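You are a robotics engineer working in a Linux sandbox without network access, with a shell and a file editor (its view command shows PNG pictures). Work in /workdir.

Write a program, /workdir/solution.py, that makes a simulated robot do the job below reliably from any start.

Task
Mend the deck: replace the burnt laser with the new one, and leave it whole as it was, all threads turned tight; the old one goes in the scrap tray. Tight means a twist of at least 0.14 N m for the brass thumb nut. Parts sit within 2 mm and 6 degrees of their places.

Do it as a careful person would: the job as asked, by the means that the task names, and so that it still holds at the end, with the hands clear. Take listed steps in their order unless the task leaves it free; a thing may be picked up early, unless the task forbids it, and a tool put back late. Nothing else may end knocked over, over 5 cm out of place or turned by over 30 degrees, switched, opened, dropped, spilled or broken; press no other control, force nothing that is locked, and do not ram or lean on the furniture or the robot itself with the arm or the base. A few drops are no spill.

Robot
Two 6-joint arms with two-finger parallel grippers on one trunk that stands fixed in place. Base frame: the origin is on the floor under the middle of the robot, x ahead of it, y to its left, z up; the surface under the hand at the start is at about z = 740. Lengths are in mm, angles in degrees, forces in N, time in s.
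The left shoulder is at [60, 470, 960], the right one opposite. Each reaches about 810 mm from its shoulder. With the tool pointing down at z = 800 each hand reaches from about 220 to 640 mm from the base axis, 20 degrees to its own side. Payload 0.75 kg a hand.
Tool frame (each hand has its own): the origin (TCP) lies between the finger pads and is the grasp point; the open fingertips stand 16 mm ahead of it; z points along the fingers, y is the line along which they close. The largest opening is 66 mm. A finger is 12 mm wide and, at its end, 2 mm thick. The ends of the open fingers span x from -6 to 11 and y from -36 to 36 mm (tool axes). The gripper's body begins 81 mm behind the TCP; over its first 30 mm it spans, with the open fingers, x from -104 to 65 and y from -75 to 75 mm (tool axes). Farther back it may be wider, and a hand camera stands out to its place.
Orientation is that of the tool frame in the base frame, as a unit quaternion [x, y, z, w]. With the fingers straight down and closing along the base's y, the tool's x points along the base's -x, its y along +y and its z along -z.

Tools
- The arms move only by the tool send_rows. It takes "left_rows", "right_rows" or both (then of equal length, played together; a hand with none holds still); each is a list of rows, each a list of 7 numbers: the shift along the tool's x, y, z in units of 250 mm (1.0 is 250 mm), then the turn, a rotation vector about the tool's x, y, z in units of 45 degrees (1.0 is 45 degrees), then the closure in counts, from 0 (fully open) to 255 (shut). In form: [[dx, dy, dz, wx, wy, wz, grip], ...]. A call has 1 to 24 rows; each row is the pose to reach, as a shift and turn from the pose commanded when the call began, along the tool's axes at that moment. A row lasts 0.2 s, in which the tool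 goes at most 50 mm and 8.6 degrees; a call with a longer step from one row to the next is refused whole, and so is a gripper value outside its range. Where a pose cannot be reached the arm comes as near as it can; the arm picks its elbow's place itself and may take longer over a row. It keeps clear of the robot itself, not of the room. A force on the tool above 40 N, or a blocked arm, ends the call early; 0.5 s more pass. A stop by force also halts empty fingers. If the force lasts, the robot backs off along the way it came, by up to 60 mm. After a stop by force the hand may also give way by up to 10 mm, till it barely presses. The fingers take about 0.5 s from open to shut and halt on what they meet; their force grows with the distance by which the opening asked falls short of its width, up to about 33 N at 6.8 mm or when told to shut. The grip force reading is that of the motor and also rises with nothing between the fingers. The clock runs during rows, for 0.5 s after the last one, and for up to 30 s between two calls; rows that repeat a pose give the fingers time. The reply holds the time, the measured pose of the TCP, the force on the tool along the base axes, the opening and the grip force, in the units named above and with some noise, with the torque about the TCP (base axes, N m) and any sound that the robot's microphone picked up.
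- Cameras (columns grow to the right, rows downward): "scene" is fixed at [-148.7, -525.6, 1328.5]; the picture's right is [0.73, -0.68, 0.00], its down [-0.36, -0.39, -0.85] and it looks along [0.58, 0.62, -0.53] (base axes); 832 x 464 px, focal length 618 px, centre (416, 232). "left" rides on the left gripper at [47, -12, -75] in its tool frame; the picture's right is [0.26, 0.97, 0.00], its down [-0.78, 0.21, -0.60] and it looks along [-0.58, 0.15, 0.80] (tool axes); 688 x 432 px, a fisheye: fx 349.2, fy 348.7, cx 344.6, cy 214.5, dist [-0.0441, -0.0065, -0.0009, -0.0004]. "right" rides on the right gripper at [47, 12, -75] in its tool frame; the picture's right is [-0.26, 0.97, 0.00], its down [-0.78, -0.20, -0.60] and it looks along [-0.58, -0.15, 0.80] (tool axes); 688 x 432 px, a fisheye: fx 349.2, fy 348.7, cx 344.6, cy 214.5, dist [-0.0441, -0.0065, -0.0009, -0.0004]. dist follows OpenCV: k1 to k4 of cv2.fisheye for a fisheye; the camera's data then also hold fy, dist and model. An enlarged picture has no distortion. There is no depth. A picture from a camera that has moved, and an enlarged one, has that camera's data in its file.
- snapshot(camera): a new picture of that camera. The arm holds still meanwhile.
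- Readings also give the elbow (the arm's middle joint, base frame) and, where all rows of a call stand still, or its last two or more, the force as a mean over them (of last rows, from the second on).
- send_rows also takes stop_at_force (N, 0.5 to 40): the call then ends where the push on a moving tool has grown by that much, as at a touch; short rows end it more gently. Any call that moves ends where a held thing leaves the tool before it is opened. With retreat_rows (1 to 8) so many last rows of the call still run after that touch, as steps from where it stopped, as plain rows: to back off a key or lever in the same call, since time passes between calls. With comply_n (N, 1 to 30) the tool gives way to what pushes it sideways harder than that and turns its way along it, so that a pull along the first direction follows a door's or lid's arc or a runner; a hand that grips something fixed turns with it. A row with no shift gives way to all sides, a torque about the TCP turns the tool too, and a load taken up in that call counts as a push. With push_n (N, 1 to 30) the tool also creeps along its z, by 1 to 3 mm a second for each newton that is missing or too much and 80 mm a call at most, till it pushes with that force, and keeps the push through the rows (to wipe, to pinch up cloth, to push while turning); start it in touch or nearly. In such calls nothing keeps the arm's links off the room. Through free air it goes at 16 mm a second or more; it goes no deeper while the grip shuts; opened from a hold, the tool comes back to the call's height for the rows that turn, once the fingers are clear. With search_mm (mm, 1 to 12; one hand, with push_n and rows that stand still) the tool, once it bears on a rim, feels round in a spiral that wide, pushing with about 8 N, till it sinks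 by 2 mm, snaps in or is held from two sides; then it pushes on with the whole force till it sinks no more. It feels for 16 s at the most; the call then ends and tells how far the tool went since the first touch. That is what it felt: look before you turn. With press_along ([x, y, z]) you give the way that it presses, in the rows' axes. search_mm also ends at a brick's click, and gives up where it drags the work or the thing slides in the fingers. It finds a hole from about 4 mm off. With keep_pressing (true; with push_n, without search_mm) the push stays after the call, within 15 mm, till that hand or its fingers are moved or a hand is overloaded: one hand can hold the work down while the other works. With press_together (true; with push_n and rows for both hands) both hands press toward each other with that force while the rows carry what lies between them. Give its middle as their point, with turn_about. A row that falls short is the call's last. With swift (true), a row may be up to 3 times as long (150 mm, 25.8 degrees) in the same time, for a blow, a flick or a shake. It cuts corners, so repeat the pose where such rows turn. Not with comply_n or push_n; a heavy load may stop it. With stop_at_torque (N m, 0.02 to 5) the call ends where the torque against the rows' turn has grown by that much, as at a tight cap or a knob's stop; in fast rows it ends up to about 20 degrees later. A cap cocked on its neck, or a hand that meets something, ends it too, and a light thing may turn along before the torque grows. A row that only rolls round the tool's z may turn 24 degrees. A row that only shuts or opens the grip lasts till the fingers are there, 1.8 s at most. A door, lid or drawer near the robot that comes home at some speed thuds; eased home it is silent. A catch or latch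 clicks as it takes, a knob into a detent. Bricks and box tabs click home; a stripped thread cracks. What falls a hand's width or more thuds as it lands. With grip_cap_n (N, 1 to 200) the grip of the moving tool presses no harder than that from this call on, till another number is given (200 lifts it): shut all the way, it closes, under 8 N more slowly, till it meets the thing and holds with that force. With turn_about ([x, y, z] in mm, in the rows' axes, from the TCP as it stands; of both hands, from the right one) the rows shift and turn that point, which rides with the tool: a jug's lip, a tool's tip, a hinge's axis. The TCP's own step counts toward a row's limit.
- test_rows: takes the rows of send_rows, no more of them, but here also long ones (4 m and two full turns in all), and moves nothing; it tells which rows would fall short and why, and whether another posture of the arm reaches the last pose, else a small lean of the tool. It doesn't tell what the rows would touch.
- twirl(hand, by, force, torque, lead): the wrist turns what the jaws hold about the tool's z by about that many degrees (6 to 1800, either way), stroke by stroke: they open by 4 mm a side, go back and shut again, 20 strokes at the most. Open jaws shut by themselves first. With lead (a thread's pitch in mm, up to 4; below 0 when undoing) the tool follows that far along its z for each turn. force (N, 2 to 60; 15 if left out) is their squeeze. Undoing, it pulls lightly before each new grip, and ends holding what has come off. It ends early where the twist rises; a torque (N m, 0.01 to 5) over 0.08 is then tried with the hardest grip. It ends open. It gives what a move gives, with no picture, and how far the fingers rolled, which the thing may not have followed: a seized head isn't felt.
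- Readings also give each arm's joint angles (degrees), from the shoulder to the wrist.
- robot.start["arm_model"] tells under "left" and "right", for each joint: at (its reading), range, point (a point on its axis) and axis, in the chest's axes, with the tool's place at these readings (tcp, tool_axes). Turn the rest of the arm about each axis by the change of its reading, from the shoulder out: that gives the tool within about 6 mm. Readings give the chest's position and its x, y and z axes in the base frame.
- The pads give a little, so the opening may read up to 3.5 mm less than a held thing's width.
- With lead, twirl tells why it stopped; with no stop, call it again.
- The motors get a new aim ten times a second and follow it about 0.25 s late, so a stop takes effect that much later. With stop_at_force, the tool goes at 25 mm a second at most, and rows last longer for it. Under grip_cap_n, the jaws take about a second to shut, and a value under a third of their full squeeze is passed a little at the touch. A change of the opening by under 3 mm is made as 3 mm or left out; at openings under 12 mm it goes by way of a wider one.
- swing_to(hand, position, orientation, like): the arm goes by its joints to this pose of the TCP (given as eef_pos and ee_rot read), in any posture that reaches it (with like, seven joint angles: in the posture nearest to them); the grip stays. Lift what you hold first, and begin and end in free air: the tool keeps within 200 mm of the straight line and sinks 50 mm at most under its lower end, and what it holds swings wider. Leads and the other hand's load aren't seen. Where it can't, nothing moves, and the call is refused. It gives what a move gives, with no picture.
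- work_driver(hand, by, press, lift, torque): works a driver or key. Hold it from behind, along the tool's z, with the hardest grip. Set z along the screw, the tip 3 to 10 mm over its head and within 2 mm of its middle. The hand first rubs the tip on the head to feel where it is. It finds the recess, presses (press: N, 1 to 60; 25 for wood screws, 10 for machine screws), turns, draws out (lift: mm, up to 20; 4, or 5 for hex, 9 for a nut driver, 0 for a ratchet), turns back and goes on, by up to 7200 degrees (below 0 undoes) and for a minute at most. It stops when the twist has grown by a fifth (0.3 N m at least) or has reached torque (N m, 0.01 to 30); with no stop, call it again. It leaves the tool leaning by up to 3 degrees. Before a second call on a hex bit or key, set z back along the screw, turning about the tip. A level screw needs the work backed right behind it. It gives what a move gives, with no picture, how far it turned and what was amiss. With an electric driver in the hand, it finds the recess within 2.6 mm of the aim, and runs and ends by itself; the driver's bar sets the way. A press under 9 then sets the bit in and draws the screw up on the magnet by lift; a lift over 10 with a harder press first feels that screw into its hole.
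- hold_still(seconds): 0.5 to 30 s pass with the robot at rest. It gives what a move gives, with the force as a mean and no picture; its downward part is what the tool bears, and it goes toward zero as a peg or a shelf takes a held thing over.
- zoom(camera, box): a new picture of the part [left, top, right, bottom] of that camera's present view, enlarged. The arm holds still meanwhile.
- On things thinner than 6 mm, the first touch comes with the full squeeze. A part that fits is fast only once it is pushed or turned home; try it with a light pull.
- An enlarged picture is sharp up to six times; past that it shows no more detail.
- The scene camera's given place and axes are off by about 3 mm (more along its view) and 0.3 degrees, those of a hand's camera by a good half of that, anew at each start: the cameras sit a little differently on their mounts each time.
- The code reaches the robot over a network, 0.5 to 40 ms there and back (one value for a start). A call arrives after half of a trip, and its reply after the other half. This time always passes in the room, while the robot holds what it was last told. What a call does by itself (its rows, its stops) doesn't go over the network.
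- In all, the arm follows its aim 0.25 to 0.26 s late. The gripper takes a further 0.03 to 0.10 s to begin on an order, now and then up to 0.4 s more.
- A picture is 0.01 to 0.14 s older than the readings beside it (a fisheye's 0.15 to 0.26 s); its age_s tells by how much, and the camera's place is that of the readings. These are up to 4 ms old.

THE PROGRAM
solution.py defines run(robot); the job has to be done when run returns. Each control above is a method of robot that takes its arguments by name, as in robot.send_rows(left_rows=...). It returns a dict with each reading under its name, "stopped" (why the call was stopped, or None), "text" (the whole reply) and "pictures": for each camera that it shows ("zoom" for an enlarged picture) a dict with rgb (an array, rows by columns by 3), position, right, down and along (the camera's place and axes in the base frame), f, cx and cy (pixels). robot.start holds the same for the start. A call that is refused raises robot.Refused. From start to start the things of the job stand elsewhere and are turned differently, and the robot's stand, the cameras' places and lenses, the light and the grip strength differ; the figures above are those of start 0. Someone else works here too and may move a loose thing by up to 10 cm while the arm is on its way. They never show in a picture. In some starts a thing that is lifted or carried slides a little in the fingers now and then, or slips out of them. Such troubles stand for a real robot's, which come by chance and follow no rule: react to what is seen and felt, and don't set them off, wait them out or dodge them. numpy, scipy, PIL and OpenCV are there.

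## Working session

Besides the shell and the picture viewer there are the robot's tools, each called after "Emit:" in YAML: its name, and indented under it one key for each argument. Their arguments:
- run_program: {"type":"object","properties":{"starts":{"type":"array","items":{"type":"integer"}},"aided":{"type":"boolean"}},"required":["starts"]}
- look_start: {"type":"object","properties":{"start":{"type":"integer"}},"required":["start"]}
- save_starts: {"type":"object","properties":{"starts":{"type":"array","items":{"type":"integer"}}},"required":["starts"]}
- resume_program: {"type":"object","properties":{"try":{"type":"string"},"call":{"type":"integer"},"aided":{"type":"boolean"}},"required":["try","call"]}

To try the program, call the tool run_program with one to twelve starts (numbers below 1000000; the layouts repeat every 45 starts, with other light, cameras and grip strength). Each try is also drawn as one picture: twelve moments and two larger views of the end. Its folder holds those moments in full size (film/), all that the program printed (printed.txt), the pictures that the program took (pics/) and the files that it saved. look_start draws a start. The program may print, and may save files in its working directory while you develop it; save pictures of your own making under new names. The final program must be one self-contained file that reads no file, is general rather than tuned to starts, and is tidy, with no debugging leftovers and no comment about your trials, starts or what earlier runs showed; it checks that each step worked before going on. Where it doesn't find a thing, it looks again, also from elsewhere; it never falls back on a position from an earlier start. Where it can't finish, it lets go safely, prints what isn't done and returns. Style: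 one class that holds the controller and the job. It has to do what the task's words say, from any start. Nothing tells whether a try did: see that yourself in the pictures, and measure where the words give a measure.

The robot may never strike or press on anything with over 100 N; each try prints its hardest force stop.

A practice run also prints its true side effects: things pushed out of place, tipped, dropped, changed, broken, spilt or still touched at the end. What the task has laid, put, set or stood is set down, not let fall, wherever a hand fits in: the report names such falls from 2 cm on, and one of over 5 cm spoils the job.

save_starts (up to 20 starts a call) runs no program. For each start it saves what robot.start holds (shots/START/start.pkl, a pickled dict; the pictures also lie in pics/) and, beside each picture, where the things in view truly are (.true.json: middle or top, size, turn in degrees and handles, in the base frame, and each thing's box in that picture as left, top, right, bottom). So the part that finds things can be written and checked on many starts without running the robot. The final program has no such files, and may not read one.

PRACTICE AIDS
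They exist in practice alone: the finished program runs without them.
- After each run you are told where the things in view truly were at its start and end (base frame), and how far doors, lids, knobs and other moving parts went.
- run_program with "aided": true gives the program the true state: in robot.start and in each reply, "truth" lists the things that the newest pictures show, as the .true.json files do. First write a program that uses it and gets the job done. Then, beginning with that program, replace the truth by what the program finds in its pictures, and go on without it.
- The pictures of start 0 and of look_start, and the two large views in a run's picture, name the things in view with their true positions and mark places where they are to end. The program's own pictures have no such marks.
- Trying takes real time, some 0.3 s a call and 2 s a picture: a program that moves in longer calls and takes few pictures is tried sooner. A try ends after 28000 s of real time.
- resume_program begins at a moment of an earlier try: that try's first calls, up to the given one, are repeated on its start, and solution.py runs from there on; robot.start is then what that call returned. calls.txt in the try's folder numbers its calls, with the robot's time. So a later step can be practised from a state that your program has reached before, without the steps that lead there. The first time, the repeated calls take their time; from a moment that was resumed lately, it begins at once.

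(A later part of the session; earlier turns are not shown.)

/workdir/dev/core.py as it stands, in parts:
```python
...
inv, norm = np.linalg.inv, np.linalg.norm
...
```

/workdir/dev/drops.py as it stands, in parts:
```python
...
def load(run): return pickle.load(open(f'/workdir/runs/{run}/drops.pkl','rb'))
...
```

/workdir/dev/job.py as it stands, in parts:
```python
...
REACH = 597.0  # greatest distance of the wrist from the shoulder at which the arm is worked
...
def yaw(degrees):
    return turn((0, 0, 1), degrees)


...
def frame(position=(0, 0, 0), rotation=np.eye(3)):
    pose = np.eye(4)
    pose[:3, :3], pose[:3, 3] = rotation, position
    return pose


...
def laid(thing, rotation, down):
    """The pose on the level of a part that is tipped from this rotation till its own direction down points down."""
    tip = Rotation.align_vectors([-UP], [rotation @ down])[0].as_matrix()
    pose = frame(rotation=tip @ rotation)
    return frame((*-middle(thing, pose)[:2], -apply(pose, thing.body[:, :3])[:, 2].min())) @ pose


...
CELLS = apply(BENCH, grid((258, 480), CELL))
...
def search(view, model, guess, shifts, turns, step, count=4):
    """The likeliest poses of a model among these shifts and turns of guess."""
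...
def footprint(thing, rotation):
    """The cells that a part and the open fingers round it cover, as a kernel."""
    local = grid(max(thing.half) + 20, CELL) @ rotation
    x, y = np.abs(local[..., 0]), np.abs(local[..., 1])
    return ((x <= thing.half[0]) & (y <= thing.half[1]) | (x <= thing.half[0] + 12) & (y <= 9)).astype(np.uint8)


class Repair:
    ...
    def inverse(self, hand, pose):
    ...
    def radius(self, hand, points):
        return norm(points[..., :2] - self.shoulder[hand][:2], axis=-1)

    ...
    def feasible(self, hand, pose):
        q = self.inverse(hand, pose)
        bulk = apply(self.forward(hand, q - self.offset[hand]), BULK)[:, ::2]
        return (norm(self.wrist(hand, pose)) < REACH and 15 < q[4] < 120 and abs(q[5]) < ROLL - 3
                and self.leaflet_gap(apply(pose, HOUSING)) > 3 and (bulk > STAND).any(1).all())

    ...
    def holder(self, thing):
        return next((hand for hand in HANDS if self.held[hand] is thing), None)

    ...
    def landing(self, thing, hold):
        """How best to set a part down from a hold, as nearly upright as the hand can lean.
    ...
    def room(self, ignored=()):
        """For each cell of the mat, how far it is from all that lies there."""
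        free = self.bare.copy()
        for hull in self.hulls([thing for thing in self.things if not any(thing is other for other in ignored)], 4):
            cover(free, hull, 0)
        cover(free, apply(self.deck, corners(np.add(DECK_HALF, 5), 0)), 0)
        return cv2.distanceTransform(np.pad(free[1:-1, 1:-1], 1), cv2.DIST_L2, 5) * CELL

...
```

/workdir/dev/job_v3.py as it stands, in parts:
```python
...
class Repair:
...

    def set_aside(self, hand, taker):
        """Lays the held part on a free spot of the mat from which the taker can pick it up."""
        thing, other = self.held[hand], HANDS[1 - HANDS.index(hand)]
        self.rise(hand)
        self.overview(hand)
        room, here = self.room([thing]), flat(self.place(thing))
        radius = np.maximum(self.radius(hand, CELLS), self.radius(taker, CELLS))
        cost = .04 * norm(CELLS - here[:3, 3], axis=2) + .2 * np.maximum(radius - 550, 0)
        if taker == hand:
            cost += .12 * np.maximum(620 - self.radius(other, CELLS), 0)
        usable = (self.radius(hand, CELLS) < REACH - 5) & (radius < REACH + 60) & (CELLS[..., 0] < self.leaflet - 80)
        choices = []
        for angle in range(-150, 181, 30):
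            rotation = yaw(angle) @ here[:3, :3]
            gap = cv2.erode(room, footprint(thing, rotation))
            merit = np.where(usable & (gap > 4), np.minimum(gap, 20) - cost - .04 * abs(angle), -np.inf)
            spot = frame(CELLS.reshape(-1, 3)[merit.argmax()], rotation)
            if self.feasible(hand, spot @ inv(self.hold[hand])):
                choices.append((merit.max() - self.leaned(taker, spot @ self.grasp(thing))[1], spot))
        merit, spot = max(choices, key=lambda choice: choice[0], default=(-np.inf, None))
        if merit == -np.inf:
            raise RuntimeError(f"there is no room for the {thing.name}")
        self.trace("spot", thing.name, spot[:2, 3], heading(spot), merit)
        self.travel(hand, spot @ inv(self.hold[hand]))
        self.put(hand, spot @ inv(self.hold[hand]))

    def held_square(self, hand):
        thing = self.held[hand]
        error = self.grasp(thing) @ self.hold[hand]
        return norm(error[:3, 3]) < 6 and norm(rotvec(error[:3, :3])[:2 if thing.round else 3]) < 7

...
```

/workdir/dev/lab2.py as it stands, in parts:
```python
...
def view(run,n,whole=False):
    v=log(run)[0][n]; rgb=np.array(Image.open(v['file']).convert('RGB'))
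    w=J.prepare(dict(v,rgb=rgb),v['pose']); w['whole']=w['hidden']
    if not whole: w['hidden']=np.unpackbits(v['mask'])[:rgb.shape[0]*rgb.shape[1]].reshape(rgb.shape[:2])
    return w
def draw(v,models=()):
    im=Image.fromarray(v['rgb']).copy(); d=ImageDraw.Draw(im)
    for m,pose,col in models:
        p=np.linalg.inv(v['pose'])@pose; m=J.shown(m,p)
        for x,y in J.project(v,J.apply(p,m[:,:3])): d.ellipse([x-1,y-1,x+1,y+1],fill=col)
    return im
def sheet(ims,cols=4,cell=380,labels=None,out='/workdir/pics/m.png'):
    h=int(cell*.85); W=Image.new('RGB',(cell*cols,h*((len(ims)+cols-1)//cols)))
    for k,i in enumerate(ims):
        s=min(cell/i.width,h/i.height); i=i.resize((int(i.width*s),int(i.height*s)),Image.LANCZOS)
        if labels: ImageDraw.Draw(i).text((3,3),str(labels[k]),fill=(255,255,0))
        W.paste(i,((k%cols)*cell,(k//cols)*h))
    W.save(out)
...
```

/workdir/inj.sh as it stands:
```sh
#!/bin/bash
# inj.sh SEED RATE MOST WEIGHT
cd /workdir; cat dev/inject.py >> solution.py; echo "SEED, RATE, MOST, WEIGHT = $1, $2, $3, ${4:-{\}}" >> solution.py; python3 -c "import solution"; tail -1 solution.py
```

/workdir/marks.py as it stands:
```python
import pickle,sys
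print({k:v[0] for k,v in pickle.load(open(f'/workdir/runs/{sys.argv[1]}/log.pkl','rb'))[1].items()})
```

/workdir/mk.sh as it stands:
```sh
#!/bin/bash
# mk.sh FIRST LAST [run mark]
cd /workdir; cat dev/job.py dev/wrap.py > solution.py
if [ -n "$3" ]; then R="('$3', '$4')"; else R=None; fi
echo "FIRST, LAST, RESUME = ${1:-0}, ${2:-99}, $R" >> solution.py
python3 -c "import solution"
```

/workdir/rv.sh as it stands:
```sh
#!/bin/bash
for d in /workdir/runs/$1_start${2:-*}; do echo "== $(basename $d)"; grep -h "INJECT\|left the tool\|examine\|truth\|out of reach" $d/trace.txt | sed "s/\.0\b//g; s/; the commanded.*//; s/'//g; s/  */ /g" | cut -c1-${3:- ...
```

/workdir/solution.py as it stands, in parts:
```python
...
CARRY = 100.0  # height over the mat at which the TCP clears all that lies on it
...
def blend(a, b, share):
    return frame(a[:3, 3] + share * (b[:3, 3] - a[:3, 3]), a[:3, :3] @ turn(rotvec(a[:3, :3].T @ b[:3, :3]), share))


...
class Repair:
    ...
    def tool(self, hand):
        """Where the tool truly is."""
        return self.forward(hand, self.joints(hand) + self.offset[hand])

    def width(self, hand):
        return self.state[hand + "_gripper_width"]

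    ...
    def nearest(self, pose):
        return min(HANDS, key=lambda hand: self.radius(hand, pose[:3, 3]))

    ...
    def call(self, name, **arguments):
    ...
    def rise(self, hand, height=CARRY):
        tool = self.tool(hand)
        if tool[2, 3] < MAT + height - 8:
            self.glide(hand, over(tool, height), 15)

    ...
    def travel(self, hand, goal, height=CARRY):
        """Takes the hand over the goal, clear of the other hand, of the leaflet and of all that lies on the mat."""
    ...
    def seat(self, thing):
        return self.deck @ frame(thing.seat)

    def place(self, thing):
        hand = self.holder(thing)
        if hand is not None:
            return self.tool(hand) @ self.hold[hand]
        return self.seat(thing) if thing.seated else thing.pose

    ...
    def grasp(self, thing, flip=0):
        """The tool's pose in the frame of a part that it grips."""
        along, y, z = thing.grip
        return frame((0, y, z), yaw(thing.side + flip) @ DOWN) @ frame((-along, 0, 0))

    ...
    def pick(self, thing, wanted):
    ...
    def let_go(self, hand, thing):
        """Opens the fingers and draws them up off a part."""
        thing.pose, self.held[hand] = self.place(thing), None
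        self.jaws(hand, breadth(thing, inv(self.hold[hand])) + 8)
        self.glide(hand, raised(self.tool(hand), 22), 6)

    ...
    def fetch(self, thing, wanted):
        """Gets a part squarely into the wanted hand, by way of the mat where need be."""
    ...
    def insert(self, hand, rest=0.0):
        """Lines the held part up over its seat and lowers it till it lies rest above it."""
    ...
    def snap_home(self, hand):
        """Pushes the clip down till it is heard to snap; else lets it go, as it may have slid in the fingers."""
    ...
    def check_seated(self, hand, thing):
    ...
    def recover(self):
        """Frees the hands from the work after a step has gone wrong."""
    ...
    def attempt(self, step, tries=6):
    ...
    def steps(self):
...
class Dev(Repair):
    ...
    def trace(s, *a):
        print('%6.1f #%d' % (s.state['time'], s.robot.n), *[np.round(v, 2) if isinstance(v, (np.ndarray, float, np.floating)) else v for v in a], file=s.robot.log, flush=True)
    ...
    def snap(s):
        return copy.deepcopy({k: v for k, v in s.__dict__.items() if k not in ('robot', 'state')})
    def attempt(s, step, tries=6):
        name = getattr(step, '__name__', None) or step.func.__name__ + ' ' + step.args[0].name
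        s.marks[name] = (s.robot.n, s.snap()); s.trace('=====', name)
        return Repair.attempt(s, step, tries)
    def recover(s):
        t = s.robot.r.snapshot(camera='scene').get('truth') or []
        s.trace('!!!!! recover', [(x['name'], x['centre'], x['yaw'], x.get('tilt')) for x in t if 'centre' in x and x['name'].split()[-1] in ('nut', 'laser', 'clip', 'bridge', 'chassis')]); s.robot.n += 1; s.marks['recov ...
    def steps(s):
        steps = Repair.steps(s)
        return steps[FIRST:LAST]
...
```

```bash
cd /workdir && grep -v " est " runs/049_start35/trace.txt | cut -c1-150 | tail -22
```

```text
 488.0 #342 see clip 0.8 [-0.05 -0.41  1.07] [-0.22 -0.66 -0.16]
 492.7 #346 see clip 0.75 [-0.02  0.07  0.09] [0.44 0.27 0.28]
 492.7 #347 deck right 8 0.67 [ 0.43 -0.56 -0.2 ] [-0.1  -0.05  0.12]
 496.4 #350 deck right 8 0.63 [-0.37 -0.22  0.3 ] [0.09 0.14 0.02]
 496.4 #351 see clip 0.68 [-0.04 -0.1   0.07] [ 0.11 -0.07 -0.16]
 500.4 #356 settle 5 [-0.21 -0.17 -0.48  0.11  0.75  0.06]
 501.5 #358 deck right 8 0.62 [0.03 0.02 0.09] [-0.03 -0.08 -0.11]
 501.5 #359 see clip 0.68 [ 0.05 -0.   -0.1 ] [ 0.06 -0.13 -0.06]
 504.8 #363 settle 4 [0.1  0.04 0.56 0.18 0.64 0.11]
 505.8 #365 deck right 8 0.62 [ 0.13  0.27 -0.13] [ 0.02  0.02 -0.01]
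 507.4 #367 settle 2 [ 0.24  0.23 -1.26  0.28  0.59  0.11]
 508.4 #369 deck right 8 0.62 [-0.06 -0.05 -0.01] [-0.   -0.03  0.03]
 508.4 #369 hover [-0.26 -0.05 -1.8   0.27  0.72  0.14]
 510.4 #371 arc [-0.42  0.05 -5.48  0.27  0.64  0.04]
 512.8 #373 down clip [-0.53 -0.17 -1.   -0.09  0.07 -0.03]
   #374 send_rows ['heard: snap']
 514.8 #374 push 19 -0.0 5], [0.0, 1.0, 0.0002], [-0.0005, -0.0002, 1.0]]
heard: snap
 519.1 #379 deck right 8 0.64 [ 0.28  0.33 -0.13] [0.01 0.   0.01]
 519.1 #380 see clip 0.75 [-0.04 -0.09 -0.59] [-0.35 -0.25 -0.05]
 519.1 #380 ===== empty_hands
 519.1 #380 ===== withdraw
```

```bash
cd /workdir && cat > dev/e21.py <<'E'
def MAIN(d):
    thing = d.clip; seat = np.array(thing.seat, float)
    for off in ((0, .9, 0), (0, -1.2, 0), (1, 0, 0), (-1.4, 0, 0), (.7, 1.3, 0), (0, -1.9, 0)):
        thing.seat = seat + off; d.trace('OFFSET', off)
        try:
            d.fetch(thing, 'right'); d.insert('right'); d.snap_home('right'); d.let_go('right', thing); thing.seated = True
            thing.seat = seat; d.check_seated('right', thing)
        except RuntimeError as e:
            d.trace('FAIL', e); d.recover()
        thing.seat = seat
        if thing.seated: d.pick(thing, 'right')
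E
./mk.sh 8 9 047_start35 "install clip"; cat dev/e21.py >> solution.py
```

```text
(no output)
```

Emit:
resume_program:
  try: "047_start35"
  call: 330
  aided: true

```text
start 35: the program ran to its end; ended at 712 s after 274 calls; force stops 0; side effects: drive clip is still touched; picture: runs/050_start35/film.png
truly, at the start (base frame, mm): new laser middle [351.0, -273.0, 756.0], turned 20.0 degrees; clamp bridge middle [365.0, -40.0, 798.0], turned -90.0 degrees; laser clip middle [365.0, -76.0, 782.0], turned -90.0 degrees; brass thumb nut middle [365.0, 30.0, 808.0], turned -90.0 degrees; brass thumb nut middle [365.0, -110.0, 808.0], turned -90.0 degrees; burnt laser middle [365.0, -66.0, 776.0], turned -90.0 degrees; scrap tray top [369.0, 128.0, 752.0], turned 31.0 degrees; scrap tray middle [369.0, 128.0, 759.0], turned 31.0 degrees; drive deck chassis middle [365.0, -40.0, 779.0], turned -90.0 degrees; blue job tray middle [325.0, -40.0, 767.0], turned -90.0 degrees; leaflet middle [583.0, -61.0, 873.0], turned -90.0 degrees
truly, at the end (base frame, mm): new laser middle [355.0, -76.0, 776.0], turned -89.0 degrees; clamp bridge middle [292.0, -232.0, 756.0], turned -90.0 degrees; laser clip middle [358.0, -83.0, 796.0], turned -89.0 degrees; brass thumb nut middle [302.0, 188.0, 755.0], turned 20.0 degrees; brass thumb nut middle [344.0, -165.0, 755.0], turned 20.0 degrees; burnt laser middle [371.0, 127.0, 760.0], turned -89.0 degrees; scrap tray top [369.0, 129.0, 752.0], turned 31.0 degrees; drive deck chassis middle [355.0, -51.0, 779.0], turned -89.0 degrees; blue job tray middle [326.0, -39.0, 767.0], turned -90.0 degrees; scrap tray middle [369.0, 129.0, 759.0], turned 31.0 degrees; leaflet middle [583.0, -61.0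, 873.0], turned -90.0 degrees
```

```bash
cd /workdir && grep "OFFSET\|down\|loosened\|push\|FAIL\|heard" runs/050_start35/trace.txt | cut -c1-90
```

```text
 474.8 #330 OFFSET (0, 0.9, 0)
 504.6 #361 down clip [-0.95 -0.25 -4.2  -0.17  0.18  0.53]
 509.6 #366 loosened 1.92
   #367 send_rows ['heard: snap']
 511.6 #367 push 19 0.12 6], [0.0, 1.0, 0.0003], [-0.0006, -0.0003, 1.0]]
heard: snap
   #383 send_rows ['heard: pop']
 527.4 #385 OFFSET (0, -1.2, 0)
 543.4 #406 down clip [-0.08 -0.9  -1.19 -0.26 -0.08 -0.22]
   #407 send_rows ['heard: snap']
 545.3 #407 push 19 -0.08 5], [0.0, 1.0, 0.0002], [-0.0005, -0.0002, 1.0]]
heard: snap
   #424 send_rows ['heard: pop']
 562.0 #426 OFFSET (1, 0, 0)
 582.3 #453 down clip [-0.44 -1.08 -4.86 -0.28  0.45 -0.  ]
 586.8 #458 loosened 1.02
   #459 send_rows ['heard: snap']
 588.9 #459 push 19 -0.34 5], [0.0, 1.0, 0.0002], [-0.0005, -0.0002, 1.0]]
heard: snap
   #475 send_rows ['heard: pop']
 604.3 #477 OFFSET (-1.4, 0, 0)
 622.2 #500 down clip [-1.81 -0.36 -3.63 -0.43  0.38  0.32]
 627.4 #505 loosened 1.43
   #506 send_rows ['heard: snap']
 629.4 #506 push 19 -0.18 5], [0.0, 1.0, 0.0002], [-0.0005, -0.0002, 1.0]]
heard: snap
   #523 send_rows ['heard: pop']
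 645.8 #525 OFFSET (0.7, 1.3, 0)
 661.3 #545 down clip [ 0.23  1.32 -0.96  0.24 -0.08  0.15]
   #546 send_rows ['heard: snap']
 663.3 #546 push 19 -0.22 5], [0.0, 1.0, 0.0003], [-0.0005, -0.0003, 1.0]]
heard: snap
   #563 send_rows ['heard: pop']
 679.2 #565 OFFSET (0, -1.9, 0)
 693.3 #583 down clip [-0.2  -1.75 -1.01 -0.32  0.22  0.05]
   #584 send_rows ['heard: snap']
 695.2 #584 push 19 -0.26 5], [0.0, 1.0, 0.0002], [-0.0005, -0.0002, 1.0]]
heard: snap
   #602 send_rows ['heard: pop']
```

```bash
cd /workdir && cat > dev/e22.py <<'E'
def MAIN(d):
    rng = np.random.default_rng(SEED + int(abs(sum(d.robot.start['left_eef_pos'])) * 10))
    for name, step in d.steps():
        if not d.attempt(step): return
    for thing in PLAN(d):
        hand = d.nearest(d.seat(thing)); get = partial(d.fetch, thing, hand)
        if not d.attempt(get): break
        try:
            d.rise(hand); here = d.tool(hand); there = d.seat(thing) @ d.grasp(thing); share = rng.uniform(.35, 1.1)
            at = blend(here, there, share); at[:2, 3] += rng.normal(0, 12, 2)
            d.travel(hand, at, CARRY + 5)
            d.state = d.robot.send_rows(**{hand + '_rows': [[0] * 6 + [255 * max(0, 1 - (d.width(hand) + 8) / 66)]]})
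            d.trace('INJECT', thing.name, (d.place(thing) - d.deck)[:3, 3])
            d.call('send_rows', **{hand + '_rows': [[0] * 6 + [255]]})
        except RuntimeError as e: print(e)
        t = d.state['time']; d.marks['drop %d' % d.robot.n] = (d.robot.n, d.snap())
        d.recover()
        ok = d.attempt(get)
        d.trace('RESULT', thing.name, ok, d.state['time'] - t, [(x['centre'], x['yaw'], x.get('tilt')) for x in d.robot.r.snapshot(camera=hand)['truth'] if 'centre' in x and x['name'].endswith(thing.name.split()[-1] if 'laser' not in thing.name else thing.name)]); d.robot.n += 1
        if ok: d.attempt(d.empty_hands)
        else: d.attempt(d.empty_hands); break
    d.attempt(d.withdraw)
E
./mk.sh 0 7; ./inj.sh 1 0 0; cat dev/e22.py >> solution.py; echo "PLAN = lambda d: [d.new, d.clip, d.nuts[0], d.new, d.bridge, d.nuts[1], d.clip, d.nuts[0]]" >> solution.py; sed -i 's/INJECT\\|/INJECT\\|RESULT\\|/' rv.sh
```

```text
SEED, RATE, MOST, WEIGHT = 1, 0, 0, {}
```

Emit:
run_program:
  starts: [43,44,51,66]
  aided: true

```text
start 43: the program ran to its end; ended at 378 s after 266 calls; force stops 0; side effects: none; picture: runs/051_start43/film.png
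truly, at the start (base frame, mm): new laser middle [427.0, -110.0, 756.0], turned -87.0 degrees; clamp bridge middle [365.0, 10.0, 798.0], turned -90.0 degrees; laser clip middle [365.0, -26.0, 782.0], turned -90.0 degrees; brass thumb nut middle [365.0, 80.0, 808.0], turned -90.0 degrees; brass thumb nut middle [365.0, -60.0, 808.0], turned -90.0 degrees; burnt laser middle [365.0, -16.0, 776.0], turned -90.0 degrees; scrap tray top [349.0, 177.0, 752.0], turned 72.0 degrees; drive deck chassis middle [365.0, 10.0, 779.0], turned -90.0 degrees; blue job tray middle [325.0, 10.0, 767.0], turned -90.0 degrees; leaflet middle [580.0, 10.0, 873.0], turned -90.0 degrees; scrap tray middle [349.0, 177.0, 759.0], turned 72.0 degrees
truly, at the end (base frame, mm): new laser middle [425.0, -37.0, 777.0], turned -110.0 degrees; clamp bridge middle [264.0, 214.0, 756.0], turned -120.0 degrees; laser clip middle [325.0, -167.0, 755.0], turned -90.0 degrees; brass thumb nut middle [376.0, 248.0, 755.0], turned 11.0 degrees; brass thumb nut middle [349.0, -121.0, 755.0], turned 22.0 degrees; burnt laser middle [349.0, 175.0, 760.0], turned -90.0 degrees; scrap tray top [349.0, 177.0, 752.0], turned 72.0 degrees; scrap tray middle [349.0, 177.0, 759.0], turned 72.0 degrees; white parts box inner wall middle [272.0, -700.0, 741.0], turned to 0.0 degrees (shut 90.0, open 0.0); white parts box wall top middle [272.0, -725.0, 741.0], turned to -0.0 degrees (shut 90.0, open 0.0); white parts box left front ear middle [381.0, -748.0, 741.0], turned to -0.0 degrees (shut 90.0, open 0.0); white parts box front wall middle [272.0, -751.0, 741.0], turned to -0.0 degrees (shut 90.0, open 0.0)
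truly, parts that move: white parts box inner wall turns from 90 (shut) to 0 (open) degrees: 0 at the start, 0 to 0 on the way, 0 at the end; white parts box wall top turns from 90 (shut) to 0 (open) degrees: -0 at the start, -0 to -0 on the way, -0 at the end; white parts box left front ear turns from 90 (shut) to 0 (open) degrees: -0 at the start, -0 to -0 on the way, -0 at the end; white parts box front wall turns from 90 (shut) to 0 (open) degrees: -0 at the start, -0 to -0 on the way, -0 at the end
the new laser slipped from the right hand
352 s: the new laser is out of reach
352 s: the new laser is out of reach
352 s: the new laser is out of reach
352 s: the new laser is out of reach
352 s: the new laser is out of reach
352 s: the new laser is out of reach

start 44: the program ran to its end; ended at 416 s after 298 calls; force stops 1, the hardest at 45 N; side effects: none; picture: runs/051_start44/film.png
truly, at the start (base frame, mm): new laser middle [350.0, -196.0, 756.0], turned -110.0 degrees; clamp bridge middle [415.0, -40.0, 798.0], turned -90.0 degrees; laser clip middle [415.0, -76.0, 782.0], turned -90.0 degrees; brass thumb nut middle [415.0, 30.0, 808.0], turned -90.0 degrees; brass thumb nut middle [415.0, -110.0, 808.0], turned -90.0 degrees; burnt laser middle [415.0, -66.0, 776.0], turned -90.0 degrees; scrap tray top [430.0, 175.0, 752.0], turned -90.0 degrees; drive deck chassis middle [415.0, -40.0, 779.0], turned -90.0 degrees; blue job tray middle [375.0, -40.0, 767.0], turned -90.0 degrees; leaflet middle [633.0, -77.0, 873.0], turned -90.0 degrees; scrap tray middle [430.0, 175.0, 759.0], turned -90.0 degrees
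truly, at the end (base frame, mm): new laser middle [367.0, -145.0, 767.0], turned -108.0 degrees; clamp bridge middle [407.0, -271.0, 756.0], turned -178.0 degrees; laser clip middle [304.0, -98.0, 755.0], turned -178.0 degrees; brass thumb nut middle [356.0, 100.0, 755.0], turned -71.0 degrees; brass thumb nut middle [409.0, -172.0, 755.0], turned 41.0 degrees; burnt laser middle [431.0, 175.0, 760.0], turned -88.0 degrees; scrap tray top [430.0, 175.0, 752.0], turned -90.0 degrees; scrap tray middle [430.0, 175.0, 759.0], turned -90.0 degrees; white parts box inner wall middle [322.0, -750.0, 741.0], turned to 0.0 degrees (shut 90.0, open 0.0); drive deck chassis middle [408.0, -35.0, 779.0], turned -88.0 degrees; blue job tray middle [375.0, -40.0, 767.0], turned -90.0 degrees; white parts box wall top middle [322.0, -775.0, 741.0], turned to -0.0 degrees (shut 90.0, open 0.0)
truly, parts that move: white parts box inner wall turns from 90 (shut) to 0 (open) degrees: 0 at the start, 0 to 0 on the way, 0 at the end; white parts box wall top turns from 90 (shut) to 0 (open) degrees: -0 at the start, -0 to -0 on the way, -0 at the end
183 s: the left nut is not between the fingers
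the new laser slipped from the right hand
409 s: stopped in row 1 (right hand): the force on the tool passed its limit at 45 N (the readings are from after the stop); the commanded pose is now the measured one
411 s: the new laser is out of reach
411 s: the new laser is out of reach
411 s: the new laser is out of reach
411 s: the new laser is out of reach
411 s: the new laser is out of reach

start 51: the program ran to its end; ended at 257 s after 194 calls; force stops 0; side effects: drive chassis was pushed out of place; drive bridge is still touched; picture: runs/051_start51/film.png
truly, at the start (base frame, mm): new laser middle [451.0, -115.0, 756.0], turned 19.0 degrees; clamp bridge middle [465.0, 60.0, 798.0], turned -90.0 degrees; laser clip middle [465.0, 24.0, 782.0], turned -90.0 degrees; brass thumb nut middle [465.0, 130.0, 808.0], turned -90.0 degrees; brass thumb nut middle [465.0, -10.0, 808.0], turned -90.0 degrees; burnt laser middle [465.0, 34.0, 776.0], turned -90.0 degrees; scrap tray top [480.0, 275.0, 752.0], turned -90.0 degrees; blue job tray middle [425.0, 60.0, 767.0], turned -90.0 degrees; drive deck chassis middle [465.0, 60.0, 779.0], turned -90.0 degrees; scrap tray middle [480.0, 275.0, 759.0], turned -90.0 degrees; leaflet middle [680.0, 60.0, 873.0], turned -90.0 degrees
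truly, at the end (base frame, mm): new laser middle [451.0, -115.0, 756.0], turned 19.0 degrees; clamp bridge middle [415.0, 122.0, 839.0], turned -90.0 degrees; laser clip middle [417.0, 85.0, 781.0], turned -90.0 degrees; brass thumb nut middle [326.0, 243.0, 755.0], turned 22.0 degrees; brass thumb nut middle [382.0, 245.0, 755.0], turned 27.0 degrees; burnt laser middle [417.0, 95.0, 776.0], turned -90.0 degrees; scrap tray top [480.0, 275.0, 752.0], turned -90.0 degrees; drive deck chassis middle [417.0, 121.0, 779.0], turned -90.0 degrees; blue job tray middle [425.0, 60.0, 767.0], turned -90.0 degrees; scrap tray middle [480.0, 275.0, 759.0], turned -90.0 degrees; leaflet middle [680.0, 60.0, 873.0], turned -90.0 degrees; white parts box inner wall middle [372.0, -650.0, 741.0], turned to 0.0 degrees (shut 90.0, open 0.0); white parts box wall top middle [372.0, -675.0, 741.0], turned to -0.0 degrees (shut 90.0, open 0.0); white parts box right front ear middle [263.0, -699.0, 741.0], turned to -0.0 degrees (shut 90.0, open 0.0); white parts box front wall middle [372.0, -701.0, 741.0], turned to -0.0 degrees (shut 90.0, open 0.0)
truly, parts that move: white parts box inner wall turns from 90 (shut) to 0 (open) degrees: 0 at the start, 0 to 0 on the way, 0 at the end; white parts box wall top turns from 90 (shut) to 0 (open) degrees: -0 at the start, -0 to -0 on the way, -0 at the end; white parts box front wall turns from 90 (shut) to 0 (open) degrees: -0 at the start, -0 to -0 on the way, -0 at the end; white parts box right front ear turns from 90 (shut) to 0 (open) degrees: -0 at the start, -0 to -0 on the way, -0 at the end; white parts box left front ear turns from 90 (shut) to 0 (open) degrees: -0 at the start, -0 to -0 on the way, -0 at the end
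256 s: there is no room for the bridge
256 s: there is no room for the bridge
256 s: there is no room for the bridge
256 s: there is no room for the bridge
256 s: there is no room for the bridge
256 s: there is no room for the bridge

start 66: the program ran to its end; ended at 873 s after 536 calls; force stops 0; side effects: none; picture: runs/051_start66/film.png
truly, at the start (base frame, mm): new laser middle [391.0, -219.0, 762.0], turned -22.0 degrees; clamp bridge middle [365.0, -40.0, 798.0], turned -90.0 degrees; laser clip middle [365.0, -76.0, 782.0], turned -90.0 degrees; brass thumb nut middle [365.0, 30.0, 808.0], turned -90.0 degrees; brass thumb nut middle [365.0, -110.0, 808.0], turned -90.0 degrees; burnt laser middle [365.0, -66.0, 776.0], turned -90.0 degrees; scrap tray top [380.0, 175.0, 752.0], turned -90.0 degrees; scrap tray middle [380.0, 175.0, 759.0], turned -90.0 degrees; drive deck chassis middle [365.0, -40.0, 779.0], turned -90.0 degrees; blue job tray middle [325.0, -40.0, 767.0], turned -90.0 degrees; leaflet middle [580.0, -40.0, 873.0], turned -90.0 degrees
truly, at the end (base frame, mm): new laser middle [351.0, -173.0, 764.0], turned 56.0 degrees; clamp bridge middle [320.0, -235.0, 756.0], turned -62.0 degrees; laser clip middle [281.0, -278.0, 755.0], turned -155.0 degrees; brass thumb nut middle [358.0, 81.0, 755.0], turned 22.0 degrees; brass thumb nut middle [359.0, -202.0, 755.0], turned 19.0 degrees; burnt laser middle [381.0, 174.0, 760.0], turned -91.0 degrees; scrap tray top [380.0, 175.0, 752.0], turned -90.0 degrees; scrap tray middle [380.0, 175.0, 759.0], turned -90.0 degrees; drive deck chassis middle [358.0, -45.0, 779.0], turned -91.0 degrees; white parts box inner wall middle [272.0, -750.0, 741.0],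 turned to 0.0 degrees (shut 90.0, open 0.0); blue job tray middle [325.0, -40.0, 767.0], turned -90.0 degrees
truly, parts that move: white parts box inner wall turns from 90 (shut) to 0 (open) degrees: 0 at the start, 0 to 0 on the way, 0 at the end; white parts box wall top turns from 90 (shut) to 0 (open) degrees: -0 at the start, -0 to -0 on the way, -0 at the end
the new laser slipped from the right hand
the clip slipped from the right hand
498 s: the clip is not where it was
535 s: the clip is not where it was
573 s: the clip is not where it was
621 s: the fingers missed the clip
the right nut slipped from the right hand
the new laser slipped from the right hand
851 s: the new laser is out of reach
851 s: the new laser is out of reach
851 s: the new laser is out of reach
851 s: the new laser is out of reach
851 s: the new laser is out of reach
851 s: the new laser is out of reach
```

```bash
cd /workdir; ./rv.sh 051
```

```text
== 051_start43
 334 #246 INJECT new laser [ 25.78 -34.66 80.05]
 352.1 #259 examine new laser [386.01 -19.81 763. ] 0.55 [380.54 -8.33 769.02] 179.01
 352.1 #259 truth [([425, -37, 777], -110, 167)] deck [360.13 14.76]
 352.1 #264 RESULT new laser False 17 [([425, -37, 777], -110, 167)]
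== 051_start44
 356.6 #264 INJECT new laser [-35.54 -73.44 80.35]
 374.1 #277 examine new laser [ 373.38 -102.97 763. ] 0.56 [381.74 -97.15 768.2 ] 169.27
 374.1 #277 truth [([367, -145, 767], 91, 90)] deck [408.75 -29.94]
 411.3 #296 RESULT new laser False 53.8 [([367, -145, 767], -108, 90)]
== 051_start51
== 051_start66
 340.2 #247 INJECT new laser [ 26.74 -133.74 79.51]
 359.6 #260 examine new laser [ 377.8 -178.8 763. ] 0.78 [ 368.15 -169.91 766.19] 35.61
 359.6 #260 truth [([373, -172, 766], -59, 36)] deck [351.16 -44.89]
 428.7 #298 RESULT new laser True 87.5 [([401, -162, 770], -92, 1)]
 458.9 #325 INJECT clip [ -62.27 -169.93 87.07]
 476.7 #338 examine clip [ 289.04 -214.53 763. ] 0.63 [ 285.76 -215.56 773.56] 22.93
 476.7 #338 truth [([294, -217, 766], -129, 0)] deck [351.16 -44.89]
 514.8 #356 examine clip [ 285.33 -215.3 763. ] 0.52 [ 279.11 -213.29 785.76] 124.81
 514.8 #356 truth [([294, -217, 766], -129, 0)] deck [351.16 -44.89]
 549.2 #370 examine clip [ 279.11 -213.29 763. ] 0.51 [ 283.38 -214.53 779.51] 36.51
 549.2 #370 truth [([294, -217, 766], -129, 0)] deck [351.16 -44.89]
 595.6 #389 examine clip [ 284.87 -214.88 763. ] 0.62 [ 286.7 -215.68 772.33] 18.84
 595.6 #389 truth [([294, -217, 766], -129, 0)] deck [351.16 -44.89]
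 641.6 #410 examine clip [ 287.99 -215.16 763. ] 0.61 [ 288.69 -216.1 771.69] 14.61
 641.6 #410 truth [([295, -216, 766], -123, 0)] deck [351.16 -44.89]
 670.1 #425 RESULT clip True 210 [([297, -215, 780], -124, 1)]
 698.5 #451 INJECT right nut [ -5.12 -108.01 84.44]
 716.8 #464 examine right nut [ 346.2 -152.61 763. ] 0.67 [ 347.21 -152.32 753.5 ] 4.72
 716.8 #464 truth [([358, 81, 755], 22, 0), ([353, -154, 755], 19, 0)] deck [351.16 -44.89]
 732.4 #475 RESULT right nut True 33 [([358, 81, 755], 22, 0), ([352, -154, 771], 19, 1)]
 766.5 #503 INJECT new laser [ 12.29 -97.67 80.25]
 784.5 #516 examine new laser [ 363.59 -142.41 763. ] 0.43 [ 349.12 -176.6 779.19] 91.03
 784.5 #516 truth [([351, -173, 764], 56, 90)] deck [351.16 -44.89]
 850.7 #529 examine new laser [408. -51.5 768. ] 0.62 [408.56 -44.64 761.88] 115.37
 850.7 #529 truth [([351, -173, 764], 56, 90)] deck [351.16 -44.89]
 850.7 #534 RESULT new laser False 83.2 [([351, -173, 764], 56, 90)]
```

```bash
cd /workdir && cat dev/lab2.py; python3 marks.py 051_start51; grep "spot\|leaflet\|shift\|grasp" runs/051_start51/trace.txt | cut -c1-150; python3 - <<'E'
import re
s=open('/workdir/dev/job_v3.py').read()
i=s.index('    def set_aside'); print(s[i:s.index('    def held_square')])
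E
```

```text
import sys,glob,pickle,os
import numpy as np, cv2
from PIL import Image, ImageDraw
sys.path.insert(0,'/workdir/dev')
import job as J
_c={}
def log(run):
    if run not in _c:
        views,marks,final=pickle.load(open(f'/workdir/runs/{run}/log.pkl','rb'))
        fs=sorted(glob.glob(f'/workdir/runs/{run}/pics/*_zoom.png'),key=lambda f:int(os.path.basename(f).split('_')[0]))
        fs=fs[len(fs)-len(views):]
        for v,f in zip(views,fs): v['file']=f
        _c[run]=({v['n']:v for v in views},marks,final)
    return _c[run]
def view(run,n,whole=False):
    v=log(run)[0][n]; rgb=np.array(Image.open(v['file']).convert('RGB'))
    w=J.prepare(dict(v,rgb=rgb),v['pose']); w['whole']=w['hidden']
    if not whole: w['hidden']=np.unpackbits(v['mask'])[:rgb.shape[0]*rgb.shape[1]].reshape(rgb.shape[:2])
    return w
def draw(v,models=()):
    im=Image.fromarray(v['rgb']).copy(); d=ImageDraw.Draw(im)
    for m,pose,col in models:
        p=np.linalg.inv(v['pose'])@pose; m=J.shown(m,p)
        for x,y in J.project(v,J.apply(p,m[:,:3])): d.ellipse([x-1,y-1,x+1,y+1],fill=col)
    return im
def sheet(ims,cols=4,cell=380,labels=None,out='/workdir/pics/m.png'):
    h=int(cell*.85); W=Image.new('RGB',(cell*cols,h*((len(ims)+cols-1)//cols)))
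    for k,i in enumerate(ims):
        s=min(cell/i.width,h/i.height); i=i.resize((int(i.width*s),int(i.height*s)),Image.LANCZOS)
        if labels: ImageDraw.Draw(i).text((3,3),str(labels[k]),fill=(255,255,0))
        W.paste(i,((k%cols)*cell,(k//cols)*h))
    W.save(out)
if __name__=='__main__':
    run,cols,cell=sys.argv[1],int(sys.argv[2]),int(sys.argv[3]); ims=[];ls=[]
    for n in sys.argv[4:]:
        r=run
        if ':' in n: r,n=n.split(':')
        ims.append(Image.open(log(r)[0][int(n)]['file']).convert('RGB')); ls.append(n)
    sheet(ims,cols,cell,ls)
{'survey': 0, 'draw_near': 22, 'take_off right nut': 36, 'take_off left nut': 99, 'take_off bridge': 169, 'recover 185': 185, 'recover 187': 187, 'recover 189': 189, 'recover 191': 191, 'recover 193': 193}
  29.2 #22 leaflet 126.75
  29.2 #22 shift [-45  65   0] 614.9 552.45
 133.0 #92 spot right nut [387. 244.] 0.93 0.0 1.07 12.18
 232.4 #162 spot left nut [327. 244.] -1.35 0.0 0.61 15.74
 242.6 #169 grasp bridge [(0, 'left', np.float64(0.0))]
    def set_aside(self, hand, taker):
        """Lays the held part on a free spot of the mat from which the taker can pick it up."""
        thing, other = self.held[hand], HANDS[1 - HANDS.index(hand)]
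        self.rise(hand)
        self.overview(hand)
        room, here = self.room([thing]), flat(self.place(thing))
        radius = np.maximum(self.radius(hand, CELLS), self.radius(taker, CELLS))
        cost = .04 * norm(CELLS - here[:3, 3], axis=2) + .2 * np.maximum(radius - 550, 0)
        if taker == hand:
            cost += .12 * np.maximum(620 - self.radius(other, CELLS), 0)
        usable = (self.radius(hand, CELLS) < REACH - 5) & (radius < REACH + 60) & (CELLS[..., 0] < self.leaflet - 80)
        choices = []
        for angle in range(-150, 181, 30):
            rotation = yaw(angle) @ here[:3, :3]
            gap = cv2.erode(room, footprint(thing, rotation))
            merit = np.where(usable & (gap > 4), np.minimum(gap, 20) - cost - .04 * abs(angle), -np.inf)
            spot = frame(CELLS.reshape(-1, 3)[merit.argmax()], rotation)
            if self.feasible(hand, spot @ inv(self.hold[hand])):
                choices.append((merit.max() - self.leaned(taker, spot @ self.grasp(thing))[1], spot))
        merit, spot = max(choices, key=lambda choice: choice[0], default=(-np.inf, None))
        if merit == -np.inf:
            raise RuntimeError(f"there is no room for the {thing.name}")
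        self.trace("spot", thing.name, spot[:2, 3], heading(spot), merit)
        self.travel(hand, spot @ inv(self.hold[hand]))
        self.put(hand, spot @ inv(self.hold[hand]))
```

```bash
cd /workdir && cat > dev/off.py <<'E'
"""offline: a Repair object at a mark"""
import sys,pickle,numpy as np,importlib
sys.path.insert(0,'/workdir/dev')
import job as J, lab2
from job import *
np.set_printoptions(precision=2,suppress=True,linewidth=200)
class Off(J.Repair):
    def __init__(s,run,mark=None,n=None):
        views,marks,final=lab2.log(run)
        k,st=marks[mark] if mark else (10**6,final)
        s.__dict__.update(st); s.run=run
        calls=[c for c in pickle.load(open(f'/workdir/runs/{run}/calls.pkl','rb')) if c['n']<=(n or k) and 'left_eef_pos' in c]
        s.state=calls[-1]
    def trace(s,*a): print(*[np.round(v,2) if isinstance(v,(np.ndarray,float,np.floating)) else v for v in a])
def mapim(d,extra=None):
    im=np.zeros(d.bare.shape+(3,),np.uint8); im[d.bare>0]=(70,90,160); r=d.room([t for t in d.things if d.holder(t)]); im[r>0]=(110,140,220)
    if extra is not None: im[extra]=(250,250,0)
    from PIL import Image
    return Image.fromarray(im[::-1,::-1]).resize((im.shape[1]*3,im.shape[0]*3),0)
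E
python3 - <<'E'
import sys; sys.path.insert(0,'/workdir/dev')
from off import *
d=Off('051_start51','recover 185')
usable=(d.radius('left',CELLS)<REACH-5)
im=mapim(d,(abs(d.radius('left',CELLS)-592)<2)|(abs(d.radius('right',CELLS)-592)<2))
lab2.sheet([im,lab2.draw(lab2.view('051_start51',184))],2,900)
E
```

```text
(no output)
```

View /workdir/pics/m.png

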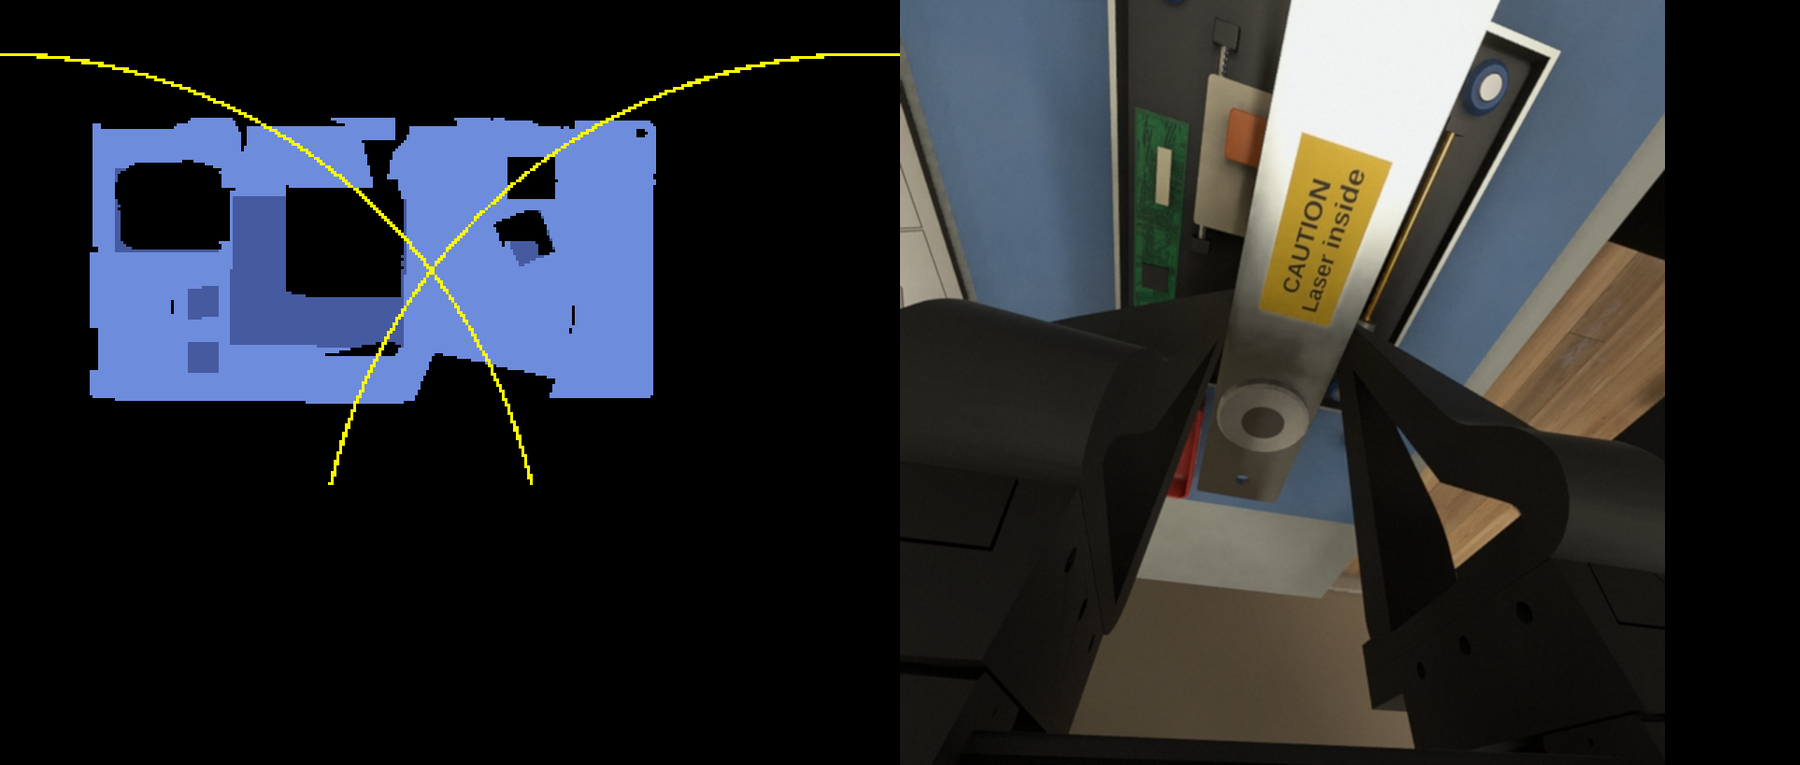

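```bash
cd /workdir && python3 - <<'E'
import sys; sys.path.insert(0,'/workdir/dev')
from off import *
d=Off('051_start51','recover 185'); self=d; hand=taker='left'; thing=d.bridge; hold=d.hold[hand]
room, obstacles, here = self.room([thing]), self.obstacles(thing), self.place(thing)
usable = (self.radius(hand, CELLS) < REACH - 5) & (CELLS[..., 0] < self.leaflet - 80)
for angle in range(-165,181,15):
    touching, lying = (laid(thing, yaw(angle) @ here[:3, :3], down) for down in self.landing(thing, hold)[1:])
    gap = cv2.erode(room, footprint(thing, lying[:3, :3]))
    g=np.where(usable,gap,0); k=np.unravel_index(g.argmax(),g.shape)
    goal=frame(CELLS[k])@touching@inv(hold)
    print(angle,g.max(),(g>4).sum(),CELLS[k],d.feasible(hand,goal),d.inverse(hand,goal))
E
grep -h "spot\|shift" runs/0*_start6/trace.txt | cut -c1-120
```

```text
-165 0.0 0 [ 192. -500.  748.] False [-82.03  78.39  11.31  -0.91  90.12  -6.2 ]
-150 0.0 0 [ 192. -500.  748.] False [-81.98  78.39  11.31  -0.84  89.9  -21.14]
-135 0.0 0 [ 192. -500.  748.] False [-81.95  78.39  11.31  -0.7   89.69 -36.11]
-120 3.0 0 [366.  -5. 748.] True [-56.72  57.88  52.32  -0.85  69.33 -25.58]
-105 0.0 0 [ 192. -500.  748.] False [-81.94  78.39  11.31  -0.31  89.42 -66.1 ]
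-90 3.0 0 [414.  -2. 748.] True [-52.6   65.22  37.53  -0.53  76.49 -51.64]
-75 0.0 0 [ 192. -500.  748.] False [-82.02  78.39  11.31   0.17  89.39 -96.18]
-60 3.0 0 [360. 307. 748.] True [-27.6   22.91 122.8   -0.81  33.48 -56.09]
-45 0.0 0 [ 192. -500.  748.] False [ -82.16   78.39   11.31    0.61   89.6  -126.32]
-30 0.0 0 [ 192. -500.  748.] False [ -82.24   78.39   11.31    0.77   89.78 -141.4 ]
-15 0.0 0 [ 192. -500.  748.] False [ -82.32   78.39   11.31    0.88   90.   -156.48]
0 3.0 0 [306. 124. 748.] True [ -54.59   32.34  103.79    1.15   43.39 -144.58]
15 0.0 0 [ 192. -500.  748.] False [-82.47  78.39  11.31   0.91  90.48 173.38]
30 0.0 0 [ 192. -500.  748.] False [-82.52  78.39  11.31   0.83  90.71 158.32]
45 0.0 0 [ 192. -500.  748.] False [-82.56  78.39  11.31   0.7   90.91 143.29]
60 3.0 0 [366.  -5. 748.] True [-57.71  56.59  54.92   0.85  68.98 152.83]
75 0.0 0 [ 192. -500.  748.] False [-82.56  78.39  11.31   0.3   91.18 113.28]
90 3.0 0 [414.  -2. 748.] True [-53.66  65.13  37.7    0.51  77.95 127.07]
105 0.0 0 [ 192. -500.  748.] False [-82.48  78.39  11.31  -0.18  91.21  83.35]
120 3.0 0 [360. 307. 748.] True [-29.43  23.   122.62   0.73  35.21 120.81]
135 0.0 0 [ 192. -500.  748.] False [-82.34  78.39  11.31  -0.61  91.    53.49]
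150 0.0 0 [ 192. -500.  748.] False [-82.26  78.39  11.31  -0.77  90.82  38.57]
165 0.0 0 [ 192. -500.  748.] False [-82.18  78.39  11.31  -0.88  90.6   23.65]
180 3.0 0 [306. 124. 748.] True [-54.58  33.77 100.89  -1.1   45.82  37.03]
  31.9 #23 shift [-55 -10   0]
  32.0 #22 shift [-55 -10   0]
 175.3 #117 spot right nut [396. -77.] -0.24 17.75
 273.0 #178 spot left nut [423. 175.] -1.24 17.64
 300.1 #202 spot bridge [372. 241.] -1.44 12.07
 325.2 #227 spot clip [498. 166.] -1.49 13.03
 390.2 #282 spot new laser [309.  -2.] 78.98 2.22
```

```bash
cd /workdir && python3 - <<'E'
import sys,glob,pickle,os,re
sys.path.insert(0,'dev')
L={}
for f in sorted(glob.glob('runs/*/log.pkl')):
    try: views,marks,final=pickle.load(open(f,'rb'))
    except Exception as e: continue
    st=marks.get('draw_near',(0,None))[1] or (final if 'survey' in marks and final.get('leaflet') else None)
    if st and st.get('leaflet') and 'bare' in st:
        n=int(re.search(r'start(\d+)',f)[1]); L.setdefault(n%45,[]).append((f.split('/')[1],dict(bare=st['bare'],deck=st['deck'],leaflet=st['leaflet'],tray=st['tray'].pose,new=st['new'].pose,offset=st['offset'])))
print({k:len(v) for k,v in sorted(L.items())}); print([k for k in range(45) if k not in L])
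pickle.dump(L,open('dev/layouts.pkl','wb'))
E
```

```text
{0: 2, 2: 1, 3: 1, 4: 1, 5: 1, 6: 3, 7: 1, 8: 1, 9: 1, 10: 1, 11: 1, 12: 1, 13: 1, 14: 1, 15: 1, 16: 1, 17: 2, 18: 1, 19: 1, 20: 1, 21: 3, 22: 3, 23: 1, 24: 2, 25: 1, 26: 2, 27: 1, 28: 2, 32: 1, 33: 1, 34: 1, 35: 1, 36: 1, 37: 1, 38: 1, 39: 1, 40: 1, 41: 1, 42: 1, 43: 1, 44: 1}
[1, 29, 30, 31]
```

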